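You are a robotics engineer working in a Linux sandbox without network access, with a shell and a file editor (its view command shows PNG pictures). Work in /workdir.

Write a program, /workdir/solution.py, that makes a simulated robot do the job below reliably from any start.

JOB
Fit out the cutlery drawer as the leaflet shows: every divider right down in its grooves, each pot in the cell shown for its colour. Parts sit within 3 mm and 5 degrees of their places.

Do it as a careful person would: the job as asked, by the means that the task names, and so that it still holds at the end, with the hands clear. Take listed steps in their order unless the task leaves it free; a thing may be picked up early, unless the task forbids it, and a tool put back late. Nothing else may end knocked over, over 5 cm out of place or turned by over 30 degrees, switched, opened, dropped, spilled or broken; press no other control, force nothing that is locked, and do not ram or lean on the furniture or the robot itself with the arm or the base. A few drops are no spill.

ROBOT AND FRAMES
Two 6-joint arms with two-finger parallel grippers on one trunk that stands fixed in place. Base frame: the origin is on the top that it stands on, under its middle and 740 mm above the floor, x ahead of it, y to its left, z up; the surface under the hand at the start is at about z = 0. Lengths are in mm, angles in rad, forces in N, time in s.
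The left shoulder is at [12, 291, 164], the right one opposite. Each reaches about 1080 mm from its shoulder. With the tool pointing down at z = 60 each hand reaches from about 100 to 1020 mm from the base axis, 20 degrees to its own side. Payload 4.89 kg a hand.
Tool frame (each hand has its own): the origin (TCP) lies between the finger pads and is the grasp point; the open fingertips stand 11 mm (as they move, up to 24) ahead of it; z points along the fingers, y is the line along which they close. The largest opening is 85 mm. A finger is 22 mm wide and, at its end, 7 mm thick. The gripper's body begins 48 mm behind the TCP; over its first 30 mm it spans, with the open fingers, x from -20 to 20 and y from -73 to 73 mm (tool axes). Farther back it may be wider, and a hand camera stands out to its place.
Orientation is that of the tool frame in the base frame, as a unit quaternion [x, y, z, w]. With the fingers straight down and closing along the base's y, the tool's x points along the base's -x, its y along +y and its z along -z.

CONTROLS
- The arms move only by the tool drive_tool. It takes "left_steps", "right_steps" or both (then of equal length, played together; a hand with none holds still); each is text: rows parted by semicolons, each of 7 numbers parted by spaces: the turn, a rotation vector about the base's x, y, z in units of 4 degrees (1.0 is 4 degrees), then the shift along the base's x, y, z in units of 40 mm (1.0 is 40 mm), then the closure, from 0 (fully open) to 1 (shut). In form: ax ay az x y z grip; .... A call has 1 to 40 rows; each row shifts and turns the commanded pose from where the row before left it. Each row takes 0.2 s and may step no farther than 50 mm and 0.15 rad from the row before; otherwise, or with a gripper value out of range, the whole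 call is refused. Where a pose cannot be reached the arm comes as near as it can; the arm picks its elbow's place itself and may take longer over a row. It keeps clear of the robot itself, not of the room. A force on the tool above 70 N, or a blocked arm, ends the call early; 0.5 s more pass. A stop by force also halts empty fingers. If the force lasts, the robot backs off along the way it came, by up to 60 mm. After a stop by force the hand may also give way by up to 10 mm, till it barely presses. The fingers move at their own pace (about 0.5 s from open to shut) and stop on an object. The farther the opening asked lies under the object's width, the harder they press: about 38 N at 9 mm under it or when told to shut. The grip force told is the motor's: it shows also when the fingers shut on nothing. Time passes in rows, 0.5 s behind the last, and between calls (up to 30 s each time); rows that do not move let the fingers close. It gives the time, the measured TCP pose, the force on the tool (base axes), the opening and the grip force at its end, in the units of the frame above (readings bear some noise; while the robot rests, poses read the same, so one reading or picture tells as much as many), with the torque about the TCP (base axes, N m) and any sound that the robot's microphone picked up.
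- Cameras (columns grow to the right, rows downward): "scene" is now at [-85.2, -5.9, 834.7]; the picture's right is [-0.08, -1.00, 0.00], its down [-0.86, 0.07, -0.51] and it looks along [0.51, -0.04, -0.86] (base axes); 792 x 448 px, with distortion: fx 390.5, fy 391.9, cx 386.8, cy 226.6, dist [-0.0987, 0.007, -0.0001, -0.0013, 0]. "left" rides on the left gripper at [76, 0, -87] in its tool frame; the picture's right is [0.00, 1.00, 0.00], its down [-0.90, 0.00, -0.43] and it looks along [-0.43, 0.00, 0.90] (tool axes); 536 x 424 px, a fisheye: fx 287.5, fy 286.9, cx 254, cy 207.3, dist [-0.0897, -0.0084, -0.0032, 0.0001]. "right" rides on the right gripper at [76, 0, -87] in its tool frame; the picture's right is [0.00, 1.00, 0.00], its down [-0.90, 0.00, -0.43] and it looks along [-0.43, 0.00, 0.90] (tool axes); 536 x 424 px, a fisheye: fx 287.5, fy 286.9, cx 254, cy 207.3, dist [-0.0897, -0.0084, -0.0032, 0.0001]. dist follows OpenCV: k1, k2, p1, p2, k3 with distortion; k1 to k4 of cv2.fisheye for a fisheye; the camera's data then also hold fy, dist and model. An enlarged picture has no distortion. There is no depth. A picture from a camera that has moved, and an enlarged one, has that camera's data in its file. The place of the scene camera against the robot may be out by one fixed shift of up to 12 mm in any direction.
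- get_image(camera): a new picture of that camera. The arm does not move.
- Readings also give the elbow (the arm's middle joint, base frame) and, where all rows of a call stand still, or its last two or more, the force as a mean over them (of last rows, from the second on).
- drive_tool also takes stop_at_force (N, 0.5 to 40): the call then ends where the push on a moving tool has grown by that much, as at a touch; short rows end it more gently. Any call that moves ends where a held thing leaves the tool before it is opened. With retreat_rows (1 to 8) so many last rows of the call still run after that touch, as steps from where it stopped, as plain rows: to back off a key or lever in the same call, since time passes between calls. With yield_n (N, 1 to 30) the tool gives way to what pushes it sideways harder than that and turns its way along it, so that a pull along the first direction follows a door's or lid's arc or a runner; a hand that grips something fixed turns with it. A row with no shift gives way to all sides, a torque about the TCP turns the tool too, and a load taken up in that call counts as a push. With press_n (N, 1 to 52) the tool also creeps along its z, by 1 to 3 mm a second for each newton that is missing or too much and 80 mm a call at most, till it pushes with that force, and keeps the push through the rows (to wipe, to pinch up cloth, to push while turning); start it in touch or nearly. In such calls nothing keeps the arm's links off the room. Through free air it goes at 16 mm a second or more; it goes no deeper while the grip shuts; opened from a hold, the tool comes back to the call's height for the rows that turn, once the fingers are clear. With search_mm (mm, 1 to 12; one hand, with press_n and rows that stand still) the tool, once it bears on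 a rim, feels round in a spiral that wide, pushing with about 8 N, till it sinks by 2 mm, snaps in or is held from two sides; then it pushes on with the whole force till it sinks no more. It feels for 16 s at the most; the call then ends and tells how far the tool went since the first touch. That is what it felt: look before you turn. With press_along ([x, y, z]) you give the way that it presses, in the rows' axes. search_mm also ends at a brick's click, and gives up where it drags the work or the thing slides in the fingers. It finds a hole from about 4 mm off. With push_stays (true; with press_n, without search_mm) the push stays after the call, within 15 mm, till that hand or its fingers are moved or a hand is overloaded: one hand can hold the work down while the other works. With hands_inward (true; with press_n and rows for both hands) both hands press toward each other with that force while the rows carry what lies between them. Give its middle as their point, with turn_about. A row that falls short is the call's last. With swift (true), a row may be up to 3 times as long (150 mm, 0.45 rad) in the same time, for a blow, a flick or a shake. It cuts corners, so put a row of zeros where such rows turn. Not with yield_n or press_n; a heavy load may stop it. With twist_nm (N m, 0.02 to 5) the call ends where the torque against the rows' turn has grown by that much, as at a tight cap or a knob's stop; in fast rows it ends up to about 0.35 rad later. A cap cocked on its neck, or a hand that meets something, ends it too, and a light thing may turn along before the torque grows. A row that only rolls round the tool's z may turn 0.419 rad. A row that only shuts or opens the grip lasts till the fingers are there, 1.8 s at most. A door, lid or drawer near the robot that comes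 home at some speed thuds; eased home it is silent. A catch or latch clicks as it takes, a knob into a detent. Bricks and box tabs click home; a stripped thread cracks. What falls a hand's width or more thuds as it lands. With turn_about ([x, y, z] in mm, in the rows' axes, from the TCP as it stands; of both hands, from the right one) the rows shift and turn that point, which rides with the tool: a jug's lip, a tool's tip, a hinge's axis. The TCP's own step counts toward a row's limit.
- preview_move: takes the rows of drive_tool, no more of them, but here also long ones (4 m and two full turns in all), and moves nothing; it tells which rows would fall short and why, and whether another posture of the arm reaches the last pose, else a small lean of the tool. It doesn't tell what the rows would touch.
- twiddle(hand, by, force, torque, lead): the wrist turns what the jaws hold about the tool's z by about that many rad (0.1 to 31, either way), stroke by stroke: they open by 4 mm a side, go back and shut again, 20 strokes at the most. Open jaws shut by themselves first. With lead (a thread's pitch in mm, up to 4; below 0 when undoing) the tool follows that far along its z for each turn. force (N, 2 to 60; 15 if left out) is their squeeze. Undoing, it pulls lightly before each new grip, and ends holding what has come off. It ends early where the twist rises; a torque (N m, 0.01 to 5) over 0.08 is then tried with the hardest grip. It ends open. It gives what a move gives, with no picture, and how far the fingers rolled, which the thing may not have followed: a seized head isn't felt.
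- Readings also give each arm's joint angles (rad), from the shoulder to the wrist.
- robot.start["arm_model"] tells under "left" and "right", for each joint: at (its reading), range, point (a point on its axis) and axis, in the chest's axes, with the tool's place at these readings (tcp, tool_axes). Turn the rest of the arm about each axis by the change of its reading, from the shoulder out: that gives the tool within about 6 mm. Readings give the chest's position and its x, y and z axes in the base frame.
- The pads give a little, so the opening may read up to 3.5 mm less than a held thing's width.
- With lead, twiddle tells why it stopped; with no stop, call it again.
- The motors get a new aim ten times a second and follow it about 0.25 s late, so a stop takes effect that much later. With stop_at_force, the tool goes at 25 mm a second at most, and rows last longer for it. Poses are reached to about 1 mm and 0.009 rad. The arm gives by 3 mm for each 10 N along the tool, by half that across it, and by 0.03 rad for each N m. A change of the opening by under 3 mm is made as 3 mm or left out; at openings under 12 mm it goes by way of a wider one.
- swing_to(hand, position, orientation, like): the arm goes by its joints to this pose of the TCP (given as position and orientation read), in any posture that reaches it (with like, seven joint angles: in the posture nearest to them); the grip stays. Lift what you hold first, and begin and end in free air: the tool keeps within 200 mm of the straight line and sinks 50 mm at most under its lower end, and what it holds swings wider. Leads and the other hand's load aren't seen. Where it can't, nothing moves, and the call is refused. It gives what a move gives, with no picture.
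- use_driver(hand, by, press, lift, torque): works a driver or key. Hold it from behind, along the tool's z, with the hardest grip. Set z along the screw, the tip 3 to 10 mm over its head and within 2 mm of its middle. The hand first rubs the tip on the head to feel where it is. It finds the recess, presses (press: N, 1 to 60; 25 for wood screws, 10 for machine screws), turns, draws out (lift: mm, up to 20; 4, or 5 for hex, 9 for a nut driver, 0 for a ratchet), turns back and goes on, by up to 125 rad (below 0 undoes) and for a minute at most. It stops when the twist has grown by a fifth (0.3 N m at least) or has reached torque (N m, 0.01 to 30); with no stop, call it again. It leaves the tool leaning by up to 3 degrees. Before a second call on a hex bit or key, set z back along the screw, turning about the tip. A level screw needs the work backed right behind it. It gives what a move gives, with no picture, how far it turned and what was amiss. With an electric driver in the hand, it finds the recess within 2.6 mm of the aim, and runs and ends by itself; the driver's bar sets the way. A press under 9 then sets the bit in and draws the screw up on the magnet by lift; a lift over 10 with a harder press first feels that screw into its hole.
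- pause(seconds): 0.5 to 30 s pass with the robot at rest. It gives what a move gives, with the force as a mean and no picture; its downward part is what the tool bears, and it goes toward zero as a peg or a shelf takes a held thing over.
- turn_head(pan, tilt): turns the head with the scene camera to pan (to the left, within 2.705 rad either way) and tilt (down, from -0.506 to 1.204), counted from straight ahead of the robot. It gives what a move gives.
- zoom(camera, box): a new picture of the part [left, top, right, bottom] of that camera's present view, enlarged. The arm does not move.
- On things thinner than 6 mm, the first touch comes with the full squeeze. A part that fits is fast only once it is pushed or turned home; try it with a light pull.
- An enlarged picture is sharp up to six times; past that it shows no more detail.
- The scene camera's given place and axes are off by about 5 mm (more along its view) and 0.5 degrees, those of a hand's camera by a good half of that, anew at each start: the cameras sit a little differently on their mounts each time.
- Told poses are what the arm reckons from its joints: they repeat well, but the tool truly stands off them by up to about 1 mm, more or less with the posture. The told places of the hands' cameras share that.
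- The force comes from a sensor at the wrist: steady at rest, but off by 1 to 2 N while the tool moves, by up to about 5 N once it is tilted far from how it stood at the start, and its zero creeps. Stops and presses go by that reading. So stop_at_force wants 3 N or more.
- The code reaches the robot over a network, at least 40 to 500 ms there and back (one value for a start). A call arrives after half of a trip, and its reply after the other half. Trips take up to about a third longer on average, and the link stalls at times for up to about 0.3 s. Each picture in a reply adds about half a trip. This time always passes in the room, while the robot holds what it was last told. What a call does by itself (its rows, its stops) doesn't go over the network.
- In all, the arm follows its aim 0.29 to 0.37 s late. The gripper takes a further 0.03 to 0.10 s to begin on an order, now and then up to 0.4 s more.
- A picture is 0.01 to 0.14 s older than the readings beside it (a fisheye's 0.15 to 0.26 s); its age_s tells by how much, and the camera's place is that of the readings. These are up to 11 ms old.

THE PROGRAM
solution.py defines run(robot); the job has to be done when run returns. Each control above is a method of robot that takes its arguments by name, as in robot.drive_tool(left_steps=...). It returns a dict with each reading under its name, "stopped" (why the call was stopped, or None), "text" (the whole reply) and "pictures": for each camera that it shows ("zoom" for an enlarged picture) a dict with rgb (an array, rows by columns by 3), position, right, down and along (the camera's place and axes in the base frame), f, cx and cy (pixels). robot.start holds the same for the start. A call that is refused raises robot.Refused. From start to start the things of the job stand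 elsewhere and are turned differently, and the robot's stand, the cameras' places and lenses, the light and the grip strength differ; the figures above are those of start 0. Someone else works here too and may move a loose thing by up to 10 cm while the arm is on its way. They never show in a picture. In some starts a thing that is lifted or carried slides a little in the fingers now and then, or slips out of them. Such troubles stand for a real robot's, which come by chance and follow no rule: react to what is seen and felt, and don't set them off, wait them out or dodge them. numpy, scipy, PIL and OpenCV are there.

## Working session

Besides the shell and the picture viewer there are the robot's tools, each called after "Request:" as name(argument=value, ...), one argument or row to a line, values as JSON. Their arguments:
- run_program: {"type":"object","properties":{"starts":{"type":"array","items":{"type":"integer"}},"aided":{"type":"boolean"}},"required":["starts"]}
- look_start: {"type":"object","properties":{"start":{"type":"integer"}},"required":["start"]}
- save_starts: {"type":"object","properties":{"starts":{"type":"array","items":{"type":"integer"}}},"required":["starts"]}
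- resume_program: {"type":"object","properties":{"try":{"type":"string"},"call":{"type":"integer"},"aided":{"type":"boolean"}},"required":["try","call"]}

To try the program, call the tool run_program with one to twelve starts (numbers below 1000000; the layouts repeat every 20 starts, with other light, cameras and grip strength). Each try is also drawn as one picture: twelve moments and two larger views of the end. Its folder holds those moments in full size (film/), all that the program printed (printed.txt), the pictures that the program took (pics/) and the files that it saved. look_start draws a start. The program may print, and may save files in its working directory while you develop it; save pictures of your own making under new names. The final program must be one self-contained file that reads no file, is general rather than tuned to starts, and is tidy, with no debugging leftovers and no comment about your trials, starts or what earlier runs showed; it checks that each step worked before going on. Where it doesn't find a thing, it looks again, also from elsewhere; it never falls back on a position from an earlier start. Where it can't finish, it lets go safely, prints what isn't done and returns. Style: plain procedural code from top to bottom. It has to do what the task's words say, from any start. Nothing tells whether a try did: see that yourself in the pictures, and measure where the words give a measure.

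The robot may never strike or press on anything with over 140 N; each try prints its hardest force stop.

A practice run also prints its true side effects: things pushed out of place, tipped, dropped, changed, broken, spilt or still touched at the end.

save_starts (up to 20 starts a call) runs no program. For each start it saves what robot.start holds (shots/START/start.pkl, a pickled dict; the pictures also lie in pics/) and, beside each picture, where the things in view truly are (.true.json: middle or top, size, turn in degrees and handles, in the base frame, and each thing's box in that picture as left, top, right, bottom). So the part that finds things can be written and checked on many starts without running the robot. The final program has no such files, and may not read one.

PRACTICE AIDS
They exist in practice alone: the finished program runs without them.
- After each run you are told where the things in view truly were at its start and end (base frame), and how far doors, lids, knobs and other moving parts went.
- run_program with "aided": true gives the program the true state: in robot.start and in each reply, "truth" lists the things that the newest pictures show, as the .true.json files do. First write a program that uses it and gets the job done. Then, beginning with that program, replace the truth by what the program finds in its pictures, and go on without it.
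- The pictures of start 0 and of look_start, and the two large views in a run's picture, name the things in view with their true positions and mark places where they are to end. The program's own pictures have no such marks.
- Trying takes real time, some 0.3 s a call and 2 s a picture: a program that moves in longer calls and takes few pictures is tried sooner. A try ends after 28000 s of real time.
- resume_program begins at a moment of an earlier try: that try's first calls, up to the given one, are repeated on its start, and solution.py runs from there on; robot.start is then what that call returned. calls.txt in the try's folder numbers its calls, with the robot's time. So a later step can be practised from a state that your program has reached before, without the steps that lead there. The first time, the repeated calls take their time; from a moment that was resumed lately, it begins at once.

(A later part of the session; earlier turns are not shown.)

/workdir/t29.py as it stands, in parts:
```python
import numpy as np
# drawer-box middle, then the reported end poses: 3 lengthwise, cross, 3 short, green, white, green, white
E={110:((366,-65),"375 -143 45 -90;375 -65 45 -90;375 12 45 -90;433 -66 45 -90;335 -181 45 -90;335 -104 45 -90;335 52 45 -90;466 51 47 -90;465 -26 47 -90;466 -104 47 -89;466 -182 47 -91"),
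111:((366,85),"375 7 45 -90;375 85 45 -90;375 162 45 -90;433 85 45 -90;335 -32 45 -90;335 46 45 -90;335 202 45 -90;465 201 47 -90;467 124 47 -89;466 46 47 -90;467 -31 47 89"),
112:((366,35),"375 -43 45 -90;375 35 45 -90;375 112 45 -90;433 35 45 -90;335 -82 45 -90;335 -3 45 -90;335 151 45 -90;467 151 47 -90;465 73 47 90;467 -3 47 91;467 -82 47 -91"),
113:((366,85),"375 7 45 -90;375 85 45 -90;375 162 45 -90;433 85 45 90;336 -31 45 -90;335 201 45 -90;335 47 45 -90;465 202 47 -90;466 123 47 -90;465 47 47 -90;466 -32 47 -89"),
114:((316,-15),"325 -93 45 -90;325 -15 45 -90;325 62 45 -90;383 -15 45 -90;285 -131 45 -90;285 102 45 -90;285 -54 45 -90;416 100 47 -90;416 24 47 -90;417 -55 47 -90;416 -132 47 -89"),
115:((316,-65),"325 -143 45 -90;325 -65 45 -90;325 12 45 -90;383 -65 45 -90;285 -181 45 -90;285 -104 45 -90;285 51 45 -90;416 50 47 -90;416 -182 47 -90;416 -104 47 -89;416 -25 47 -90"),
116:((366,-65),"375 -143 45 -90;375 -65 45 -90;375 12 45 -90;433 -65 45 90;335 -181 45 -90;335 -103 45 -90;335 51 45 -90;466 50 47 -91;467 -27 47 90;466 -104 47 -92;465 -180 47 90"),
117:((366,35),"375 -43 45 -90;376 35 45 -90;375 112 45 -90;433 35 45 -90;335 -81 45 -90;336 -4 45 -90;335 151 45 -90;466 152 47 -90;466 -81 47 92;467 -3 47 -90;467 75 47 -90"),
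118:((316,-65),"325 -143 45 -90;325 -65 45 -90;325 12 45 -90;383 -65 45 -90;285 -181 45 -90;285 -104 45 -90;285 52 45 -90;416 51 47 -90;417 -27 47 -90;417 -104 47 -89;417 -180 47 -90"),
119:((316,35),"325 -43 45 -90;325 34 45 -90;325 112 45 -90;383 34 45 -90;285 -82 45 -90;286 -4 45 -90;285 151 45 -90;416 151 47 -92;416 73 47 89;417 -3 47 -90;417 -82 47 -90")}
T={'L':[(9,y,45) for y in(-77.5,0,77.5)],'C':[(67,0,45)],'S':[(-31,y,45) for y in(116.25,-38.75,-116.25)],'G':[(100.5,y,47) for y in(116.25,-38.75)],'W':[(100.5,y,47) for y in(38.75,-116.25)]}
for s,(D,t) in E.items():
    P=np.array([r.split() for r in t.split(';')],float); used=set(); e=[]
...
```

View /workdir/v/a.png

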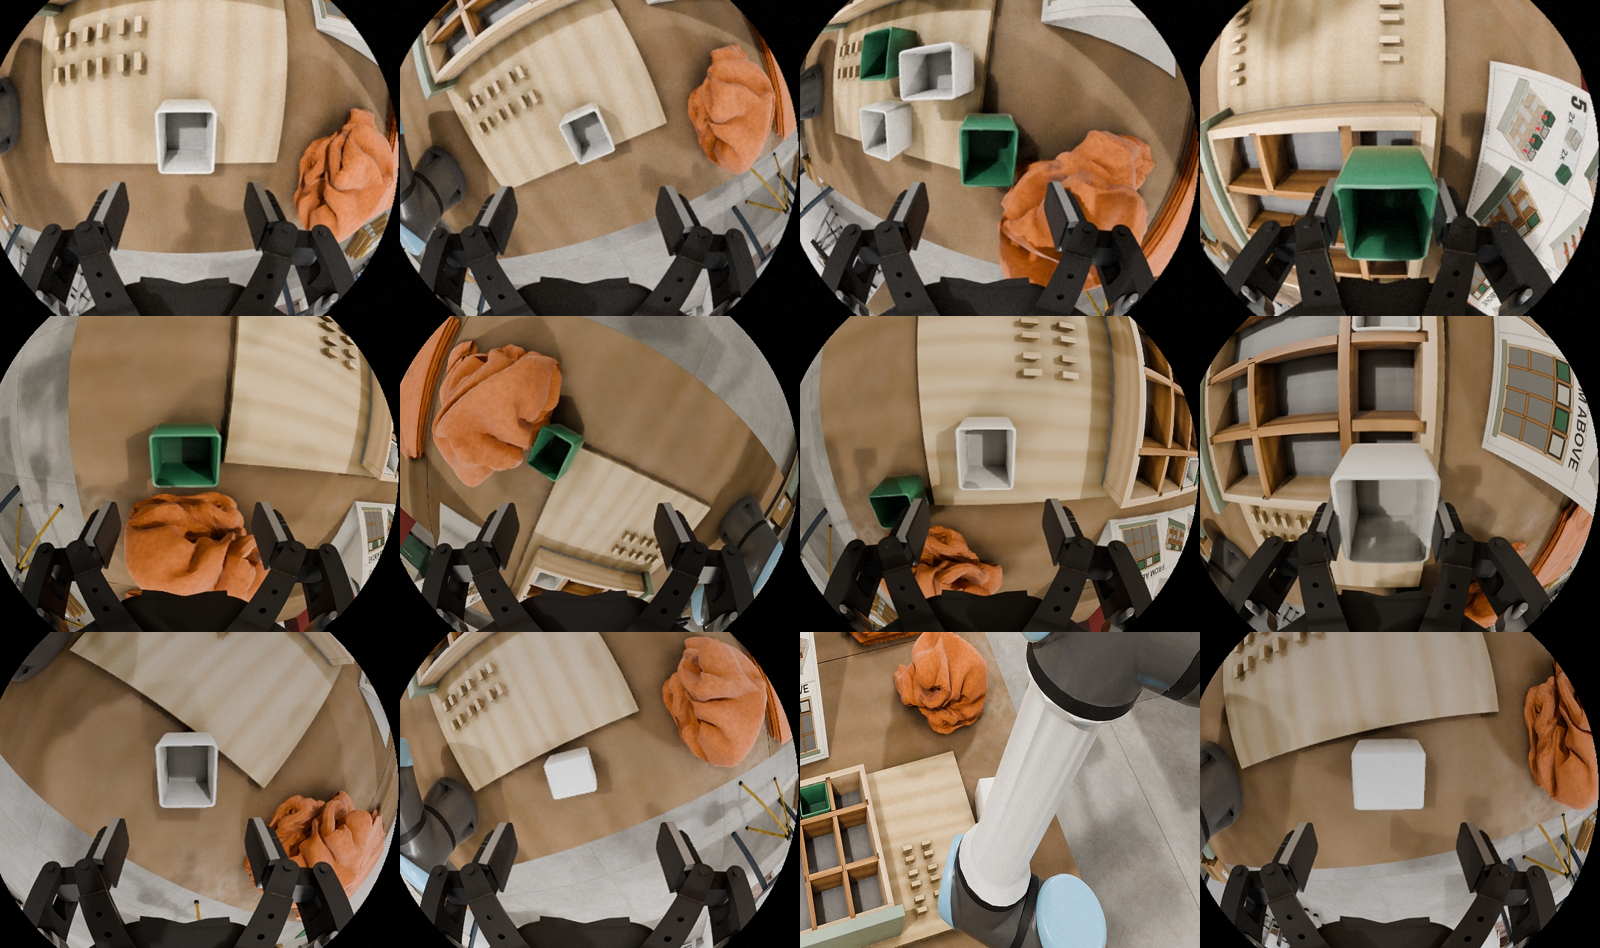

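Request:
run_program(
  starts=[131,133,134,135,136,138,139,140,142,145,148,161],
)

```text
start 131: the program ran to its end; ended at 909 s after 437 calls; force stops 0; side effects: none; picture: runs/045_start131/film.png
truly, at the start (base frame, mm): lengthwise divider middle [370.0, 305.0, 37.0], turned -90.0 degrees; lengthwise divider middle [370.0, 350.0, 37.0], turned -90.0 degrees; lengthwise divider middle [370.0, 395.0, 37.0], turned -90.0 degrees; cross divider middle [370.0, 440.0, 37.0], turned 0.0 degrees; short divider middle [260.0, -165.0, 37.0], turned -90.0 degrees; short divider middle [305.0, -165.0, 37.0], turned -90.0 degrees; short divider middle [350.0, -165.0, 37.0], turned -90.0 degrees; green pot middle [410.0, -165.0, 39.0], turned -90.0 degrees; white pot middle [496.0, -205.0, 39.0], turned -144.0 degrees; green pot middle [517.0, -305.0, 39.0], turned -21.0 degrees; white pot middle [410.0, -345.0, 34.0], turned 109.0 degrees; orange t-shirt middle [672.0, -334.0, 44.0], its own corners (two of the hem, then the upper outer ends) [[680.0, -427.0, 3.0], [654.0, -323.0, 2.0], [801.0, -414.0, 12.0], [613.0, -402.0, 1.0]], the middle of its top edge [704.0, -223.0, 5.0], 12% lying open; cutlery drawer leaflet middle [675.0, 134.0, 133.0], turned -86.0 degrees; drawer box middle [366.0, 85.0, 52.0], turned -90.0 degrees; drawer parts board middle [370.0, 85.0, 13.0], turned -90.0 degrees; folded orange t-shirt middle [984.0, -302.0, 29.0], turned 1.0 degrees
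truly, at the end (base frame, mm): lengthwise divider middle [375.0, 7.0, 45.0], turned -90.0 degrees; lengthwise divider middle [375.0, 85.0, 45.0], turned -90.0 degrees; lengthwise divider middle [375.0, 162.0, 45.0], turned -90.0 degrees; cross divider middle [433.0, 85.0, 45.0], turned -90.0 degrees; short divider middle [335.0, -31.0, 45.0], turned -90.0 degrees; short divider middle [335.0, 46.0, 45.0], turned -90.0 degrees; short divider middle [335.0, 201.0, 45.0], turned -90.0 degrees; green pot middle [465.0, 202.0, 47.0], turned -90.0 degrees; white pot middle [467.0, 123.0, 47.0], turned -90.0 degrees; green pot middle [466.0, 47.0, 47.0], turned -90.0 degrees; white pot middle [467.0, -30.0, 47.0], turned 90.0 degrees
The drawer is fitted out.

start 133: the program ran to its end; ended at 847 s after 418 calls; force stops 0; side effects: none; picture: runs/045_start133/film.png
truly, at the start (base frame, mm): lengthwise divider middle [370.0, 305.0, 37.0], turned -90.0 degrees; lengthwise divider middle [370.0, 350.0, 37.0], turned -90.0 degrees; lengthwise divider middle [370.0, 395.0, 37.0], turned -90.0 degrees; cross divider middle [370.0, 440.0, 37.0], turned 0.0 degrees; short divider middle [260.0, -165.0, 37.0], turned -90.0 degrees; short divider middle [305.0, -165.0, 37.0], turned -90.0 degrees; short divider middle [350.0, -165.0, 37.0], turned -90.0 degrees; green pot middle [410.0, -165.0, 39.0], turned -90.0 degrees; white pot middle [495.0, -165.0, 39.0], turned -90.0 degrees; green pot middle [514.0, -361.0, 27.0], turned -23.0 degrees; white pot middle [391.0, -343.0, 27.0], turned -177.0 degrees; cutlery drawer leaflet middle [664.0, 57.0, 133.0], turned -95.0 degrees; orange t-shirt middle [672.0, -334.0, 44.0], its own corners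 (two of the hem, then the upper outer ends) [[680.0, -427.0, 3.0], [654.0, -323.0, 2.0], [801.0, -414.0, 12.0], [613.0, -402.0, 1.0]], the middle of its top edge [704.0, -223.0, 5.0], 12% lying open; drawer box middle [366.0, 85.0, 52.0], turned -90.0 degrees; drawer parts board middle [370.0, 85.0, 13.0], turned -90.0 degrees
truly, at the end (base frame, mm): lengthwise divider middle [375.0, 7.0, 45.0], turned -90.0 degrees; lengthwise divider middle [375.0, 85.0, 45.0], turned -90.0 degrees; lengthwise divider middle [376.0, 162.0, 45.0], turned -90.0 degrees; cross divider middle [433.0, 84.0, 45.0], turned -90.0 degrees; short divider middle [335.0, -31.0, 45.0], turned -90.0 degrees; short divider middle [335.0, 46.0, 45.0], turned -90.0 degrees; short divider middle [335.0, 201.0, 45.0], turned -90.0 degrees; green pot middle [465.0, 202.0, 47.0], turned -90.0 degrees; white pot middle [466.0, 123.0, 47.0], turned -91.0 degrees; green pot middle [467.0, 47.0, 47.0], turned -90.0 degrees; white pot middle [467.0, -32.0, 47.0], turned -91.0 degrees
The drawer is fitted out.

start 134: the program ran to its end; ended at 912 s after 484 calls; force stops 0; side effects: none; picture: runs/045_start134/film.png
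truly, at the start (base frame, mm): lengthwise divider middle [320.0, 205.0, 37.0], turned -90.0 degrees; lengthwise divider middle [320.0, 250.0, 37.0], turned -90.0 degrees; lengthwise divider middle [320.0, 295.0, 37.0], turned -90.0 degrees; cross divider middle [320.0, 340.0, 37.0], turned 0.0 degrees; short divider middle [210.0, -265.0, 37.0], turned -90.0 degrees; short divider middle [255.0, -265.0, 37.0], turned -90.0 degrees; short divider middle [300.0, -265.0, 37.0], turned -90.0 degrees; green pot middle [366.0, -290.0, 39.0], turned -170.0 degrees; white pot middle [445.0, -265.0, 39.0], turned -90.0 degrees; green pot middle [445.0, -365.0, 39.0], turned -90.0 degrees; white pot middle [412.0, -446.0, 27.0], turned -176.0 degrees; cutlery drawer leaflet middle [640.0, 58.0, 133.0], turned -94.0 degrees; orange t-shirt middle [622.0, -434.0, 44.0], its own corners (two of the hem, then the upper outer ends) [[630.0, -527.0, 3.0], [604.0, -423.0, 2.0], [751.0, -514.0, 12.0], [563.0, -502.0, 1.0]], the middle of its top edge [654.0, -323.0, 5.0], 12% lying open; drawer box middle [316.0, -15.0, 52.0], turned -90.0 degrees; drawer parts board middle [320.0, -15.0, 13.0], turned -90.0 degrees
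truly, at the end (base frame, mm): lengthwise divider middle [325.0, -93.0, 45.0], turned -90.0 degrees; lengthwise divider middle [325.0, -16.0, 45.0], turned -90.0 degrees; lengthwise divider middle [325.0, 62.0, 45.0], turned -90.0 degrees; cross divider middle [383.0, -16.0, 45.0], turned -90.0 degrees; short divider middle [285.0, -132.0, 45.0], turned -90.0 degrees; short divider middle [285.0, 101.0, 45.0], turned -90.0 degrees; short divider middle [285.0, -54.0, 45.0], turned -90.0 degrees; green pot middle [416.0, 100.0, 47.0], turned -90.0 degrees; white pot middle [416.0, 24.0, 47.0], turned -89.0 degrees; green pot middle [417.0, -54.0, 47.0], turned -90.0 degrees; white pot middle [416.0, -133.0, 47.0], turned -89.0 degrees; orange t-shirt middle [622.0, -434.0, 44.0], its own corners (two of the hem, then the upper outer ends) [[630.0, -527.0, 3.0], [604.0, -423.0, 2.0], [751.0, -514.0, 12.0], [563.0, -502.0, 1.0]], the middle of its top edge [654.0, -323.0, 5.0], 12% lying open
Trying again: the fingers did not close on a white pot.
Trying again: a green pot slipped out of the fingers.
The drawer is fitted out.

start 135: the program ran to its end; ended at 720 s after 430 calls; force stops 0; side effects: none; picture: runs/045_start135/film.png
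truly, at the start (base frame, mm): lengthwise divider middle [320.0, 155.0, 37.0], turned -90.0 degrees; lengthwise divider middle [320.0, 200.0, 37.0], turned -90.0 degrees; lengthwise divider middle [320.0, 245.0, 37.0], turned -90.0 degrees; cross divider middle [320.0, 290.0, 37.0], turned 0.0 degrees; short divider middle [210.0, -315.0, 37.0], turned -90.0 degrees; short divider middle [255.0, -315.0, 37.0], turned -90.0 degrees; short divider middle [300.0, -315.0, 37.0], turned -90.0 degrees; green pot middle [360.0, -315.0, 39.0], turned -90.0 degrees; white pot middle [445.0, -315.0, 39.0], turned -90.0 degrees; green pot middle [445.0, -415.0, 39.0], turned -90.0 degrees; white pot middle [360.0, -485.0, 35.0], turned -115.0 degrees; cutlery drawer leaflet middle [609.0, -131.0, 133.0], turned -94.0 degrees; drawer box middle [316.0, -65.0, 52.0], turned -90.0 degrees; drawer parts board middle [320.0, -65.0, 13.0], turned -90.0 degrees; orange t-shirt middle [622.0, -483.0, 44.0], its own corners (two of the hem, then the upper outer ends) [[630.0, -577.0, 3.0], [604.0, -473.0, 2.0], [751.0, -564.0, 12.0], [563.0, -552.0, 1.0]], the middle of its top edge [654.0, -373.0, 5.0], 12% lying open
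truly, at the end (base frame, mm): lengthwise divider middle [326.0, -143.0, 45.0], turned -90.0 degrees; lengthwise divider middle [325.0, -65.0, 45.0], turned -90.0 degrees; lengthwise divider middle [325.0, 12.0, 45.0], turned -90.0 degrees; cross divider middle [383.0, -65.0, 45.0], turned 90.0 degrees; short divider middle [285.0, -181.0, 45.0], turned -91.0 degrees; short divider middle [285.0, 52.0, 45.0], turned -90.0 degrees; short divider middle [286.0, -103.0, 45.0], turned -90.0 degrees; green pot middle [416.0, 52.0, 47.0], turned -90.0 degrees; white pot middle [416.0, -180.0, 47.0], turned -90.0 degrees; green pot middle [416.0, -104.0, 47.0], turned -90.0 degrees; white pot middle [417.0, -26.0, 47.0], turned -90.0 degrees; orange t-shirt middle [622.0, -483.0, 44.0], its own corners (two of the hem, then the upper outer ends) [[630.0, -577.0, 3.0], [604.0, -473.0, 2.0], [751.0, -564.0, 12.0], [563.0, -552.0, 1.0]], the middle of its top edge [654.0, -373.0, 5.0], 12% lying open
The drawer is fitted out.

start 136: the program ran to its end; ended at 920 s after 468 calls; force stops 0; side effects: none; picture: runs/045_start136/film.png
truly, at the start (base frame, mm): lengthwise divider middle [370.0, 155.0, 37.0], turned -90.0 degrees; lengthwise divider middle [370.0, 200.0, 37.0], turned -90.0 degrees; lengthwise divider middle [370.0, 245.0, 37.0], turned -90.0 degrees; cross divider middle [370.0, 290.0, 37.0], turned 0.0 degrees; short divider middle [260.0, -315.0, 37.0], turned -90.0 degrees; short divider middle [305.0, -315.0, 37.0], turned -90.0 degrees; short divider middle [350.0, -315.0, 37.0], turned -90.0 degrees; green pot middle [410.0, -315.0, 39.0], turned -90.0 degrees; white pot middle [492.0, -346.0, 39.0], turned 159.0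 degrees; green pot middle [533.0, -498.0, 33.0], turned -97.0 degrees; white pot middle [409.0, -463.0, 39.0], turned 116.0 degrees; cutlery drawer leaflet middle [697.0, -89.0, 133.0], turned -90.0 degrees; orange t-shirt middle [672.0, -483.0, 44.0], its own corners (two of the hem, then the upper outer ends) [[680.0, -577.0, 3.0], [654.0, -473.0, 2.0], [801.0, -564.0, 12.0], [613.0, -552.0, 1.0]], the middle of its top edge [704.0, -373.0, 5.0], 12% lying open; drawer box middle [366.0, -65.0, 52.0], turned -90.0 degrees; drawer parts board middle [370.0, -65.0, 13.0], turned -90.0 degrees
truly, at the end (base frame, mm): lengthwise divider middle [375.0, -143.0, 45.0], turned -90.0 degrees; lengthwise divider middle [375.0, -65.0, 45.0], turned -90.0 degrees; lengthwise divider middle [375.0, 12.0, 45.0], turned -90.0 degrees; cross divider middle [433.0, -65.0, 45.0], turned -90.0 degrees; short divider middle [335.0, -181.0, 45.0], turned -90.0 degrees; short divider middle [335.0, -104.0, 45.0], turned -90.0 degrees; short divider middle [335.0, 51.0, 45.0], turned -90.0 degrees; green pot middle [467.0, 50.0, 47.0], turned -90.0 degrees; white pot middle [467.0, -27.0, 47.0], turned 89.0 degrees; green pot middle [466.0, -105.0, 47.0], turned -91.0 degrees; white pot middle [467.0, -182.0, 47.0], turned 90.0 degrees; orange t-shirt middle [672.0, -483.0, 44.0], its own corners (two of the hem, then the upper outer ends) [[680.0, -577.0, 3.0], [654.0, -473.0, 2.0], [801.0, -564.0, 12.0], [613.0, -552.0, 1.0]], the middle of its top edge [704.0, -373.0, 5.0], 12% lying open
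Trying again: a lengthwise divider slipped out of the fingers.
Trying again: a cross divider slipped out of the fingers.
The drawer is fitted out.

start 138: the program ran to its end; ended at 808 s after 443 calls; force stops 0; side effects: none; picture: runs/045_start138/film.png
truly, at the start (base frame, mm): lengthwise divider middle [320.0, 155.0, 37.0], turned -90.0 degrees; lengthwise divider middle [320.0, 200.0, 37.0], turned -90.0 degrees; lengthwise divider middle [320.0, 245.0, 37.0], turned -90.0 degrees; cross divider middle [320.0, 290.0, 37.0], turned 0.0 degrees; short divider middle [210.0, -315.0, 37.0], turned -90.0 degrees; short divider middle [255.0, -315.0, 37.0], turned -90.0 degrees; short divider middle [300.0, -315.0, 37.0], turned -90.0 degrees; green pot middle [360.0, -315.0, 39.0], turned -90.0 degrees; white pot middle [445.0, -315.0, 39.0], turned -90.0 degrees; green pot middle [445.0, -415.0, 39.0], turned -90.0 degrees; white pot middle [413.0, -514.0, 27.0], turned -82.0 degrees; drawer box middle [316.0, -65.0, 52.0], turned -90.0 degrees; cutlery drawer leaflet middle [595.0, -52.0, 133.0], turned -90.0 degrees; drawer parts board middle [320.0, -65.0, 13.0], turned -90.0 degrees
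truly, at the end (base frame, mm): lengthwise divider middle [325.0, -143.0, 45.0], turned -90.0 degrees; lengthwise divider middle [325.0, -65.0, 45.0], turned -90.0 degrees; lengthwise divider middle [326.0, 12.0, 45.0], turned -90.0 degrees; cross divider middle [383.0, -65.0, 45.0], turned -90.0 degrees; short divider middle [285.0, -181.0, 45.0], turned -90.0 degrees; short divider middle [285.0, -103.0, 45.0], turned -90.0 degrees; short divider middle [285.0, 51.0, 45.0], turned -90.0 degrees; green pot middle [416.0, 51.0, 47.0], turned -90.0 degrees; white pot middle [417.0, -27.0, 47.0], turned -91.0 degrees; green pot middle [417.0, -103.0, 47.0], turned -90.0 degrees; white pot middle [416.0, -180.0, 47.0], turned -90.0 degrees; orange t-shirt middle [622.0, -484.0, 44.0], its own corners (two of the hem, then the upper outer ends) [[630.0, -577.0, 3.0], [604.0, -473.0, 2.0], [751.0, -564.0, 12.0], [563.0, -552.0, 1.0]], the middle of its top edge [654.0, -373.0, 5.0], 12% lying open
Trying again: a cross divider slipped out of the fingers.
The drawer is fitted out.

start 139: the program ran to its end; ended at 690 s after 392 calls; force stops 0; side effects: none; picture: runs/045_start139/film.png
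truly, at the start (base frame, mm): lengthwise divider middle [320.0, 255.0, 37.0], turned -90.0 degrees; lengthwise divider middle [320.0, 300.0, 37.0], turned -90.0 degrees; lengthwise divider middle [320.0, 345.0, 37.0], turned -90.0 degrees; cross divider middle [320.0, 390.0, 37.0], turned 0.0 degrees; short divider middle [210.0, -215.0, 37.0], turned -90.0 degrees; short divider middle [255.0, -215.0, 37.0], turned -90.0 degrees; short divider middle [300.0, -215.0, 37.0], turned -90.0 degrees; green pot middle [360.0, -215.0, 39.0], turned -90.0 degrees; white pot middle [477.0, -221.0, 39.0], turned 2.0 degrees; green pot middle [467.0, -402.0, 27.0], turned -79.0 degrees; white pot middle [345.0, -308.0, 39.0], turned -104.0 degrees; cutlery drawer leaflet middle [626.0, 125.0, 133.0], turned -83.0 degrees; orange t-shirt middle [622.0, -384.0, 44.0], its own corners (two of the hem, then the upper outer ends) [[630.0, -477.0, 3.0], [604.0, -373.0, 2.0], [751.0, -464.0, 12.0], [563.0, -452.0, 1.0]], the middle of its top edge [654.0, -273.0, 5.0], 12% lying open; drawer box middle [316.0, 35.0, 52.0], turned -90.0 degrees; drawer parts board middle [320.0, 35.0, 13.0], turned -90.0 degrees
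truly, at the end (base frame, mm): lengthwise divider middle [325.0, -43.0, 45.0], turned -90.0 degrees; lengthwise divider middle [325.0, 35.0, 45.0], turned -90.0 degrees; lengthwise divider middle [325.0, 112.0, 45.0], turned -90.0 degrees; cross divider middle [383.0, 35.0, 45.0], turned 90.0 degrees; short divider middle [285.0, -81.0, 45.0], turned -90.0 degrees; short divider middle [285.0, -4.0, 45.0], turned -90.0 degrees; short divider middle [285.0, 151.0, 45.0], turned -90.0 degrees; green pot middle [416.0, 152.0, 47.0], turned -91.0 degrees; white pot middle [416.0, 73.0, 47.0], turned 90.0 degrees; green pot middle [417.0, -5.0, 47.0], turned -90.0 degrees; white pot middle [418.0, -81.0, 47.0], turned -90.0 degrees; orange t-shirt middle [622.0, -384.0, 44.0], its own corners (two of the hem, then the upper outer ends) [[630.0, -477.0, 3.0], [604.0, -373.0, 2.0], [751.0, -464.0, 12.0], [563.0, -452.0, 1.0]], the middle of its top edge [654.0, -273.0, 5.0], 12% lying open
The drawer is fitted out.

start 140: the program ran to its end; ended at 959 s after 451 calls; force stops 0; side effects: none; picture: runs/045_start140/film.png
truly, at the start (base frame, mm): lengthwise divider middle [370.0, 205.0, 37.0], turned -90.0 degrees; lengthwise divider middle [370.0, 250.0, 37.0], turned -90.0 degrees; lengthwise divider middle [370.0, 295.0, 37.0], turned -90.0 degrees; cross divider middle [370.0, 340.0, 37.0], turned 0.0 degrees; short divider middle [260.0, -265.0, 37.0], turned -90.0 degrees; short divider middle [305.0, -265.0, 37.0], turned -90.0 degrees; short divider middle [350.0, -265.0, 37.0], turned -90.0 degrees; green pot middle [417.0, -282.0, 39.0], turned 99.0 degrees; white pot middle [495.0, -265.0, 39.0], turned -90.0 degrees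; green pot middle [468.0, -455.0, 33.0], turned -33.0 degrees; white pot middle [410.0, -365.0, 39.0], turned -90.0 degrees; cutlery drawer leaflet middle [654.0, 116.0, 133.0], turned -91.0 degrees; orange t-shirt middle [672.0, -433.0, 44.0], its own corners (two of the hem, then the upper outer ends) [[680.0, -527.0, 3.0], [654.0, -423.0, 2.0], [801.0, -514.0, 12.0], [613.0, -502.0, 1.0]], the middle of its top edge [704.0, -323.0, 5.0], 12% lying open; drawer box middle [366.0, -15.0, 52.0], turned -90.0 degrees; drawer parts board middle [370.0, -15.0, 13.0], turned -90.0 degrees
truly, at the end (base frame, mm): lengthwise divider middle [376.0, -92.0, 45.0], turned -90.0 degrees; lengthwise divider middle [375.0, -15.0, 45.0], turned -90.0 degrees; lengthwise divider middle [375.0, 63.0, 45.0], turned -90.0 degrees; cross divider middle [433.0, -15.0, 45.0], turned 90.0 degrees; short divider middle [335.0, -131.0, 45.0], turned -90.0 degrees; short divider middle [335.0, 102.0, 45.0], turned -90.0 degrees; short divider middle [335.0, -54.0, 45.0], turned -90.0 degrees; green pot middle [466.0, 101.0, 47.0], turned 90.0 degrees; white pot middle [465.0, 25.0, 47.0], turned -90.0 degrees; green pot middle [466.0, -53.0, 47.0], turned -90.0 degrees; white pot middle [466.0, -132.0, 47.0], turned -90.0 degrees; orange t-shirt middle [672.0, -433.0, 44.0], its own corners (two of the hem, then the upper outer ends) [[680.0, -527.0, 3.0], [654.0, -423.0, 2.0], [801.0, -514.0, 12.0], [613.0, -502.0, 1.0]], the middle of its top edge [704.0, -323.0, 5.0], 12% lying open
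Trying again: a cross divider slipped out of the fingers.
The drawer is fitted out.

start 142: the program ran to its end; ended at 707 s after 394 calls; force stops 0; side effects: none; picture: runs/045_start142/film.png
truly, at the start (base frame, mm): lengthwise divider middle [370.0, 305.0, 37.0], turned -90.0 degrees; lengthwise divider middle [370.0, 350.0, 37.0], turned -90.0 degrees; lengthwise divider middle [370.0, 395.0, 37.0], turned -90.0 degrees; cross divider middle [370.0, 440.0, 37.0], turned 0.0 degrees; short divider middle [260.0, -165.0, 37.0], turned -90.0 degrees; short divider middle [305.0, -165.0, 37.0], turned -90.0 degrees; short divider middle [350.0, -165.0, 37.0], turned -90.0 degrees; green pot middle [410.0, -165.0, 39.0], turned -90.0 degrees; white pot middle [545.0, -188.0, 35.0], turned 0.0 degrees; green pot middle [440.0, -359.0, 27.0], turned -120.0 degrees; white pot middle [410.0, -265.0, 39.0], turned -90.0 degrees; cutlery drawer leaflet middle [654.0, 188.0, 133.0], turned -92.0 degrees; orange t-shirt middle [672.0, -334.0, 44.0], its own corners (two of the hem, then the upper outer ends) [[680.0, -427.0, 3.0], [654.0, -323.0, 2.0], [801.0, -414.0, 12.0], [613.0, -402.0, 1.0]], the middle of its top edge [704.0, -223.0, 5.0], 12% lying open; drawer box middle [366.0, 85.0, 52.0], turned -90.0 degrees; drawer parts board middle [370.0, 85.0, 13.0], turned -90.0 degrees
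truly, at the end (base frame, mm): lengthwise divider middle [375.0, 7.0, 45.0], turned -90.0 degrees; lengthwise divider middle [375.0, 84.0, 45.0], turned -90.0 degrees; lengthwise divider middle [375.0, 162.0, 45.0], turned -90.0 degrees; cross divider middle [433.0, 84.0, 45.0], turned -90.0 degrees; short divider middle [335.0, -31.0, 45.0], turned -90.0 degrees; short divider middle [335.0, 46.0, 45.0], turned -90.0 degrees; short divider middle [335.0, 201.0, 45.0], turned -90.0 degrees; green pot middle [466.0, 202.0, 47.0], turned -90.0 degrees; white pot middle [467.0, 125.0, 47.0], turned -90.0 degrees; green pot middle [465.0, 46.0, 47.0], turned -90.0 degrees; white pot middle [466.0, -32.0, 47.0], turned -89.0 degrees
The drawer is fitted out.

start 145: the program ran to its end; ended at 800 s after 442 calls; force stops 0; side effects: none; picture: runs/045_start145/film.png
truly, at the start (base frame, mm): lengthwise divider middle [370.0, 255.0, 37.0], turned -90.0 degrees; lengthwise divider middle [370.0, 300.0, 37.0], turned -90.0 degrees; lengthwise divider middle [370.0, 345.0, 37.0], turned -90.0 degrees; cross divider middle [370.0, 390.0, 37.0], turned 0.0 degrees; short divider middle [260.0, -215.0, 37.0], turned -90.0 degrees; short divider middle [305.0, -215.0, 37.0], turned -90.0 degrees; short divider middle [350.0, -215.0, 37.0], turned -90.0 degrees; green pot middle [410.0, -215.0, 39.0], turned -90.0 degrees; white pot middle [528.0, -235.0, 39.0], turned -160.0 degrees; green pot middle [496.0, -414.0, 27.0], turned 131.0 degrees; white pot middle [402.0, -385.0, 35.0], turned -111.0 degrees; cutlery drawer leaflet middle [674.0, 62.0, 133.0], turned -94.0 degrees; orange t-shirt middle [672.0, -383.0, 44.0], its own corners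 (two of the hem, then the upper outer ends) [[680.0, -477.0, 3.0], [654.0, -373.0, 2.0], [801.0, -464.0, 12.0], [613.0, -452.0, 1.0]], the middle of its top edge [704.0, -273.0, 5.0], 12% lying open; drawer box middle [366.0, 35.0, 52.0], turned -90.0 degrees; drawer parts board middle [370.0, 35.0, 13.0], turned -90.0 degrees
truly, at the end (base frame, mm): lengthwise divider middle [376.0, -42.0, 45.0], turned -90.0 degrees; lengthwise divider middle [375.0, 35.0, 45.0], turned -90.0 degrees; lengthwise divider middle [375.0, 113.0, 45.0], turned -90.0 degrees; cross divider middle [433.0, 35.0, 45.0], turned -90.0 degrees; short divider middle [335.0, -81.0, 45.0], turned -90.0 degrees; short divider middle [336.0, -3.0, 45.0], turned -90.0 degrees; short divider middle [335.0, 151.0, 45.0], turned -90.0 degrees; green pot middle [467.0, 151.0, 47.0], turned -90.0 degrees; white pot middle [465.0, -82.0, 47.0], turned -90.0 degrees; green pot middle [466.0, -2.0, 47.0], turned 90.0 degrees; white pot middle [466.0, 75.0, 47.0], turned -90.0 degrees; orange t-shirt middle [672.0, -383.0, 44.0], its own corners (two of the hem, then the upper outer ends) [[680.0, -477.0, 3.0], [654.0, -373.0, 2.0], [801.0, -464.0, 12.0], [613.0, -452.0, 1.0]], the middle of its top edge [704.0, -273.0, 5.0], 12% lying open
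The drawer is fitted out.

start 148: the program ran to its end; ended at 776 s after 439 calls; force stops 0; side effects: none; picture: runs/045_start148/film.png
truly, at the start (base frame, mm): lengthwise divider middle [370.0, 205.0, 37.0], turned -90.0 degrees; lengthwise divider middle [370.0, 250.0, 37.0], turned -90.0 degrees; lengthwise divider middle [370.0, 295.0, 37.0], turned -90.0 degrees; cross divider middle [370.0, 340.0, 37.0], turned 0.0 degrees; short divider middle [260.0, -265.0, 37.0], turned -90.0 degrees; short divider middle [305.0, -265.0, 37.0], turned -90.0 degrees; short divider middle [350.0, -265.0, 37.0], turned -90.0 degrees; green pot middle [410.0, -265.0, 39.0], turned -90.0 degrees; white pot middle [521.0, -285.0, 39.0], turned -31.0 degrees; green pot middle [486.0, -450.0, 27.0], turned -1.0 degrees; white pot middle [410.0, -365.0, 39.0], turned -90.0 degrees; orange t-shirt middle [672.0, -433.0, 44.0], its own corners (two of the hem, then the upper outer ends) [[680.0, -527.0, 3.0], [654.0, -423.0, 2.0], [801.0, -514.0, 12.0], [613.0, -502.0, 1.0]], the middle of its top edge [704.0, -323.0, 5.0], 12% lying open; cutlery drawer leaflet middle [675.0, 4.0, 133.0], turned -93.0 degrees; drawer box middle [366.0, -15.0, 52.0], turned -90.0 degrees; drawer parts board middle [370.0, -15.0, 13.0], turned -90.0 degrees
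truly, at the end (base frame, mm): lengthwise divider middle [375.0, -93.0, 45.0], turned -90.0 degrees; lengthwise divider middle [375.0, -15.0, 45.0], turned -90.0 degrees; lengthwise divider middle [375.0, 63.0, 45.0], turned -90.0 degrees; cross divider middle [433.0, -15.0, 45.0], turned -90.0 degrees; short divider middle [335.0, -131.0, 45.0], turned -90.0 degrees; short divider middle [335.0, -54.0, 45.0], turned -90.0 degrees; short divider middle [335.0, 102.0, 45.0], turned -90.0 degrees; green pot middle [467.0, 101.0, 47.0], turned -90.0 degrees; white pot middle [466.0, 23.0, 47.0], turned -90.0 degrees; green pot middle [467.0, -53.0, 47.0], turned -91.0 degrees; white pot middle [467.0, -131.0, 47.0], turned -90.0 degrees; orange t-shirt middle [672.0, -433.0, 44.0], its own corners (two of the hem, then the upper outer ends) [[680.0, -527.0, 3.0], [654.0, -423.0, 2.0], [801.0, -514.0, 12.0], [613.0, -502.0, 1.0]], the middle of its top edge [704.0, -323.0, 5.0], 12% lying open
The drawer is fitted out.

start 161: the program ran to its end; ended at 781 s after 423 calls; force stops 0; side effects: none; picture: runs/045_start161/film.png
truly, at the start (base frame, mm): lengthwise divider middle [370.0, 205.0, 37.0], turned -90.0 degrees; lengthwise divider middle [370.0, 250.0, 37.0], turned -90.0 degrees; lengthwise divider middle [370.0, 295.0, 37.0], turned -90.0 degrees; cross divider middle [370.0, 340.0, 37.0], turned 0.0 degrees; short divider middle [260.0, -265.0, 37.0], turned -90.0 degrees; short divider middle [305.0, -265.0, 37.0], turned -90.0 degrees; short divider middle [350.0, -265.0, 37.0], turned -90.0 degrees; green pot middle [410.0, -265.0, 39.0], turned -90.0 degrees; white pot middle [495.0, -265.0, 39.0], turned -90.0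 degrees; green pot middle [514.0, -460.0, 27.0], turned 95.0 degrees; white pot middle [443.0, -339.0, 39.0], turned 178.0 degrees; cutlery drawer leaflet middle [700.0, 70.0, 133.0], turned -95.0 degrees; orange t-shirt middle [672.0, -434.0, 44.0], its own corners (two of the hem, then the upper outer ends) [[680.0, -527.0, 3.0], [654.0, -423.0, 2.0], [801.0, -514.0, 12.0], [613.0, -502.0, 1.0]], the middle of its top edge [704.0, -323.0, 5.0], 12% lying open; drawer box middle [366.0, -15.0, 52.0], turned -90.0 degrees; drawer parts board middle [370.0, -15.0, 13.0], turned -90.0 degrees
truly, at the end (base frame, mm): lengthwise divider middle [375.0, -93.0, 45.0], turned -90.0 degrees; lengthwise divider middle [375.0, -15.0, 45.0], turned -90.0 degrees; lengthwise divider middle [375.0, 62.0, 45.0], turned -90.0 degrees; cross divider middle [433.0, -15.0, 45.0], turned -90.0 degrees; short divider middle [335.0, -131.0, 45.0], turned -90.0 degrees; short divider middle [335.0, -53.0, 45.0], turned -90.0 degrees; short divider middle [335.0, 101.0, 45.0], turned -90.0 degrees; green pot middle [467.0, 100.0, 47.0], turned -90.0 degrees; white pot middle [467.0, 23.0, 47.0], turned -90.0 degrees; green pot middle [467.0, -54.0, 47.0], turned 90.0 degrees; white pot middle [466.0, -132.0, 47.0], turned 89.0 degrees; orange t-shirt middle [672.0, -434.0, 44.0], its own corners (two of the hem, then the upper outer ends) [[680.0, -527.0, 3.0], [654.0, -423.0, 2.0], [801.0, -514.0, 12.0], [613.0, -502.0, 1.0]], the middle of its top edge [704.0, -323.0, 5.0], 12% lying open
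The drawer is fitted out.
```

```bash
cd /workdir; python - <<'E'
s=open('t29.py').read()
tail=s[s.index("T={'L'"):]
E='''import numpy as np
E={131:((366,85),"375 7 45 -90;375 85 45 -90;375 162 45 -90;433 85 45 -90;335 -31 45 -90;335 46 45 -90;335 201 45 -90;465 202 47 -90;467 123 47 -90;466 47 47 -90;467 -30 47 90"),
133:((366,85),"375 7 45 -90;375 85 45 -90;376 162 45 -90;433 84 45 -90;335 -31 45 -90;335 46 45 -90;335 201 45 -90;465 202 47 -90;466 123 47 -91;467 47 47 -90;467 -32 47 -91"),
134:((316,-15),"325 -93 45 -90;325 -16 45 -90;325 62 45 -90;383 -16 45 -90;285 -132 45 -90;285 101 45 -90;285 -54 45 -90;416 100 47 -90;416 24 47 -89;417 -54 47 -90;416 -133 47 -89"),
135:((316,-65),"326 -143 45 -90;325 -65 45 -90;325 12 45 -90;383 -65 45 90;285 -181 45 -91;285 52 45 -90;286 -103 45 -90;416 52 47 -90;416 -180 47 -90;416 -104 47 -90;417 -26 47 -90"),
136:((366,-65),"375 -143 45 -90;375 -65 45 -90;375 12 45 -90;433 -65 45 -90;335 -181 45 -90;335 -104 45 -90;335 51 45 -90;467 50 47 -90;467 -27 47 89;466 -105 47 -91;467 -182 47 90"),
138:((316,-65),"325 -143 45 -90;325 -65 45 -90;326 12 45 -90;383 -65 45 -90;285 -181 45 -90;285 -103 45 -90;285 51 45 -90;416 51 47 -90;417 -27 47 -91;417 -103 47 -90;416 -180 47 -90"),
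139:((316,35),"325 -43 45 -90;325 35 45 -90;325 112 45 -90;383 35 45 90;285 -81 45 -90;285 -4 45 -90;285 151 45 -90;416 152 47 -91;416 73 47 90;417 -5 47 -90;418 -81 47 -90"),
140:((366,-15),"376 -92 45 -90;375 -15 45 -90;375 63 45 -90;433 -15 45 90;335 -131 45 -90;335 102 45 -90;335 -54 45 -90;466 101 47 90;465 25 47 -90;466 -53 47 -90;466 -132 47 -90"),
142:((366,85),"375 7 45 -90;375 84 45 -90;375 162 45 -90;433 84 45 -90;335 -31 45 -90;335 46 45 -90;335 201 45 -90;466 202 47 -90;467 125 47 -90;465 46 47 -90;466 -32 47 -89"),
145:((366,35),"376 -42 45 -90;375 35 45 -90;375 113 45 -90;433 35 45 -90;335 -81 45 -90;336 -3 45 -90;335 151 45 -90;467 151 47 -90;465 -82 47 -90;466 -2 47 90;466 75 47 -90"),
148:((366,-15),"375 -93 45 -90;375 -15 45 -90;375 63 45 -90;433 -15 45 -90;335 -131 45 -90;335 -54 45 -90;335 102 45 -90;467 101 47 -90;466 23 47 -90;467 -53 47 -91;467 -131 47 -90"),
161:((366,-15),"375 -93 45 -90;375 -15 45 -90;375 62 45 -90;433 -15 45 -90;335 -131 45 -90;335 -53 45 -90;335 101 45 -90;467 100 47 -90;467 23 47 -90;467 -54 47 90;466 -132 47 89")}
'''
open('t35.py','w').write(E+tail)
E
python t35.py; cmp solution.py bak7/solution_final.py && cmp solution.py runs/045_start161/solution.py && echo "same file as tested"; grep -nE "open\(|pickle|note\(|truth|import " solution.py; grep -c "slipped" runs/04[45]_*/printed.txt | grep -v ":0"; grep -c "did not close" runs/04[45]_*/printed.txt | grep -v ":0"
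```

```text
131 11 places, worst 1.7 mm 0 deg
133 11 places, worst 1.7 mm 1 deg
134 11 places, worst 1.8 mm 1 deg
135 11 places, worst 1.3 mm 1 deg
136 11 places, worst 1.3 mm 1 deg
138 11 places, worst 1.3 mm 1 deg
139 11 places, worst 1.5 mm 1 deg
140 11 places, worst 2.0 mm 0 deg
142 11 places, worst 1.5 mm 1 deg
145 11 places, worst 1.8 mm 0 deg
148 11 places, worst 0.9 mm 1 deg
161 11 places, worst 1.3 mm 1 deg
same file as tested
6:from contextlib import suppress
7:from itertools import islice, permutations, product
8:from types import SimpleNamespace
10:import cv2
11:import numpy as np
12:from numpy.linalg import inv, norm
13:from scipy.spatial.transform import Rotation
runs/044_start141/printed.txt:1
runs/044_start146/printed.txt:1
runs/044_start147/printed.txt:1
runs/045_start134/printed.txt:1
runs/045_start136/printed.txt:2
runs/045_start138/printed.txt:1
runs/045_start140/printed.txt:1
runs/044_start157/printed.txt:1
runs/045_start134/printed.txt:1
```

View /workdir/runs/045_start136/film.png

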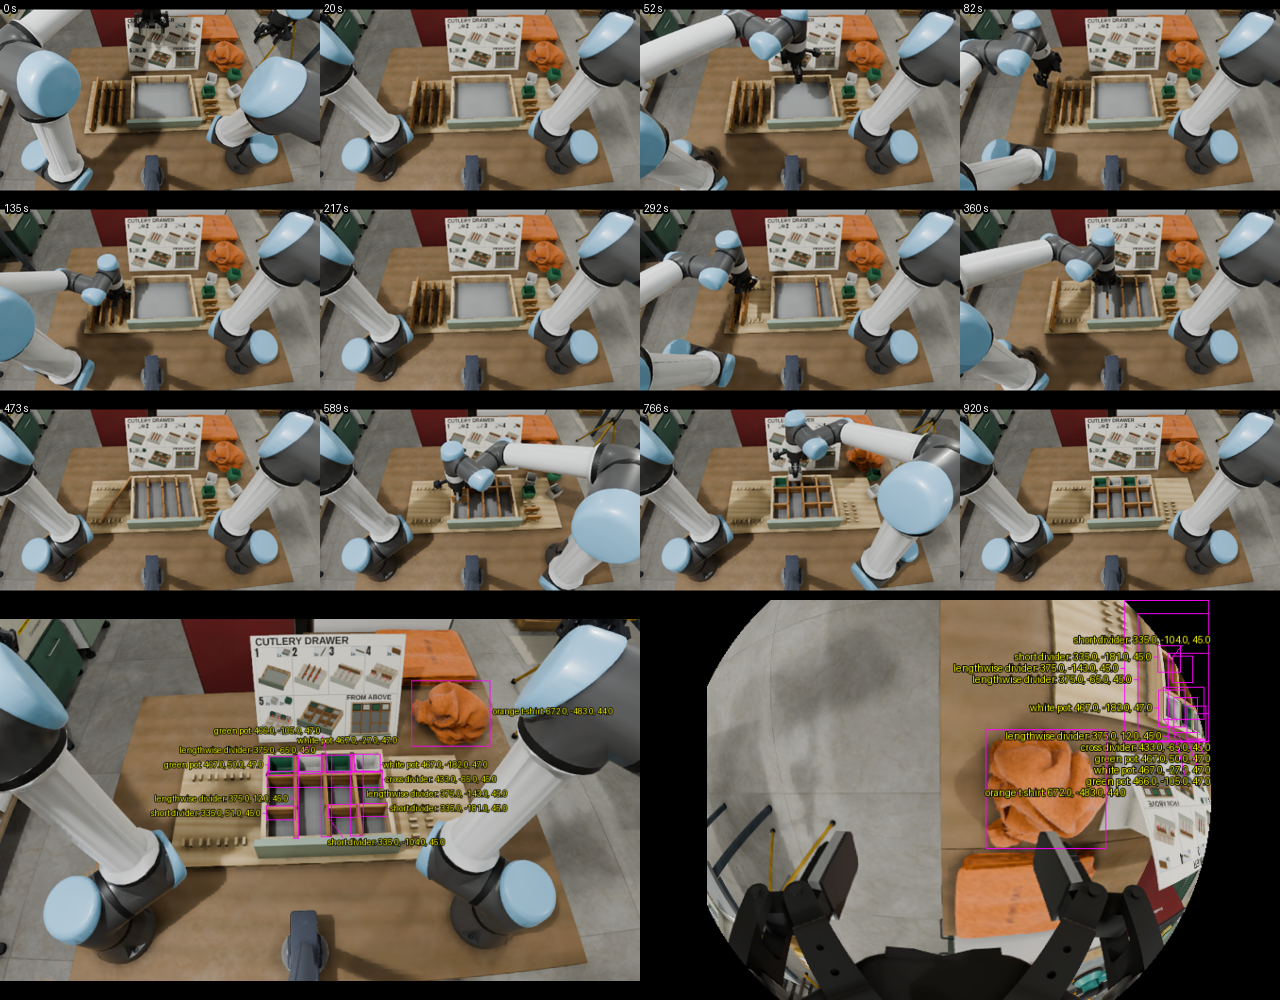

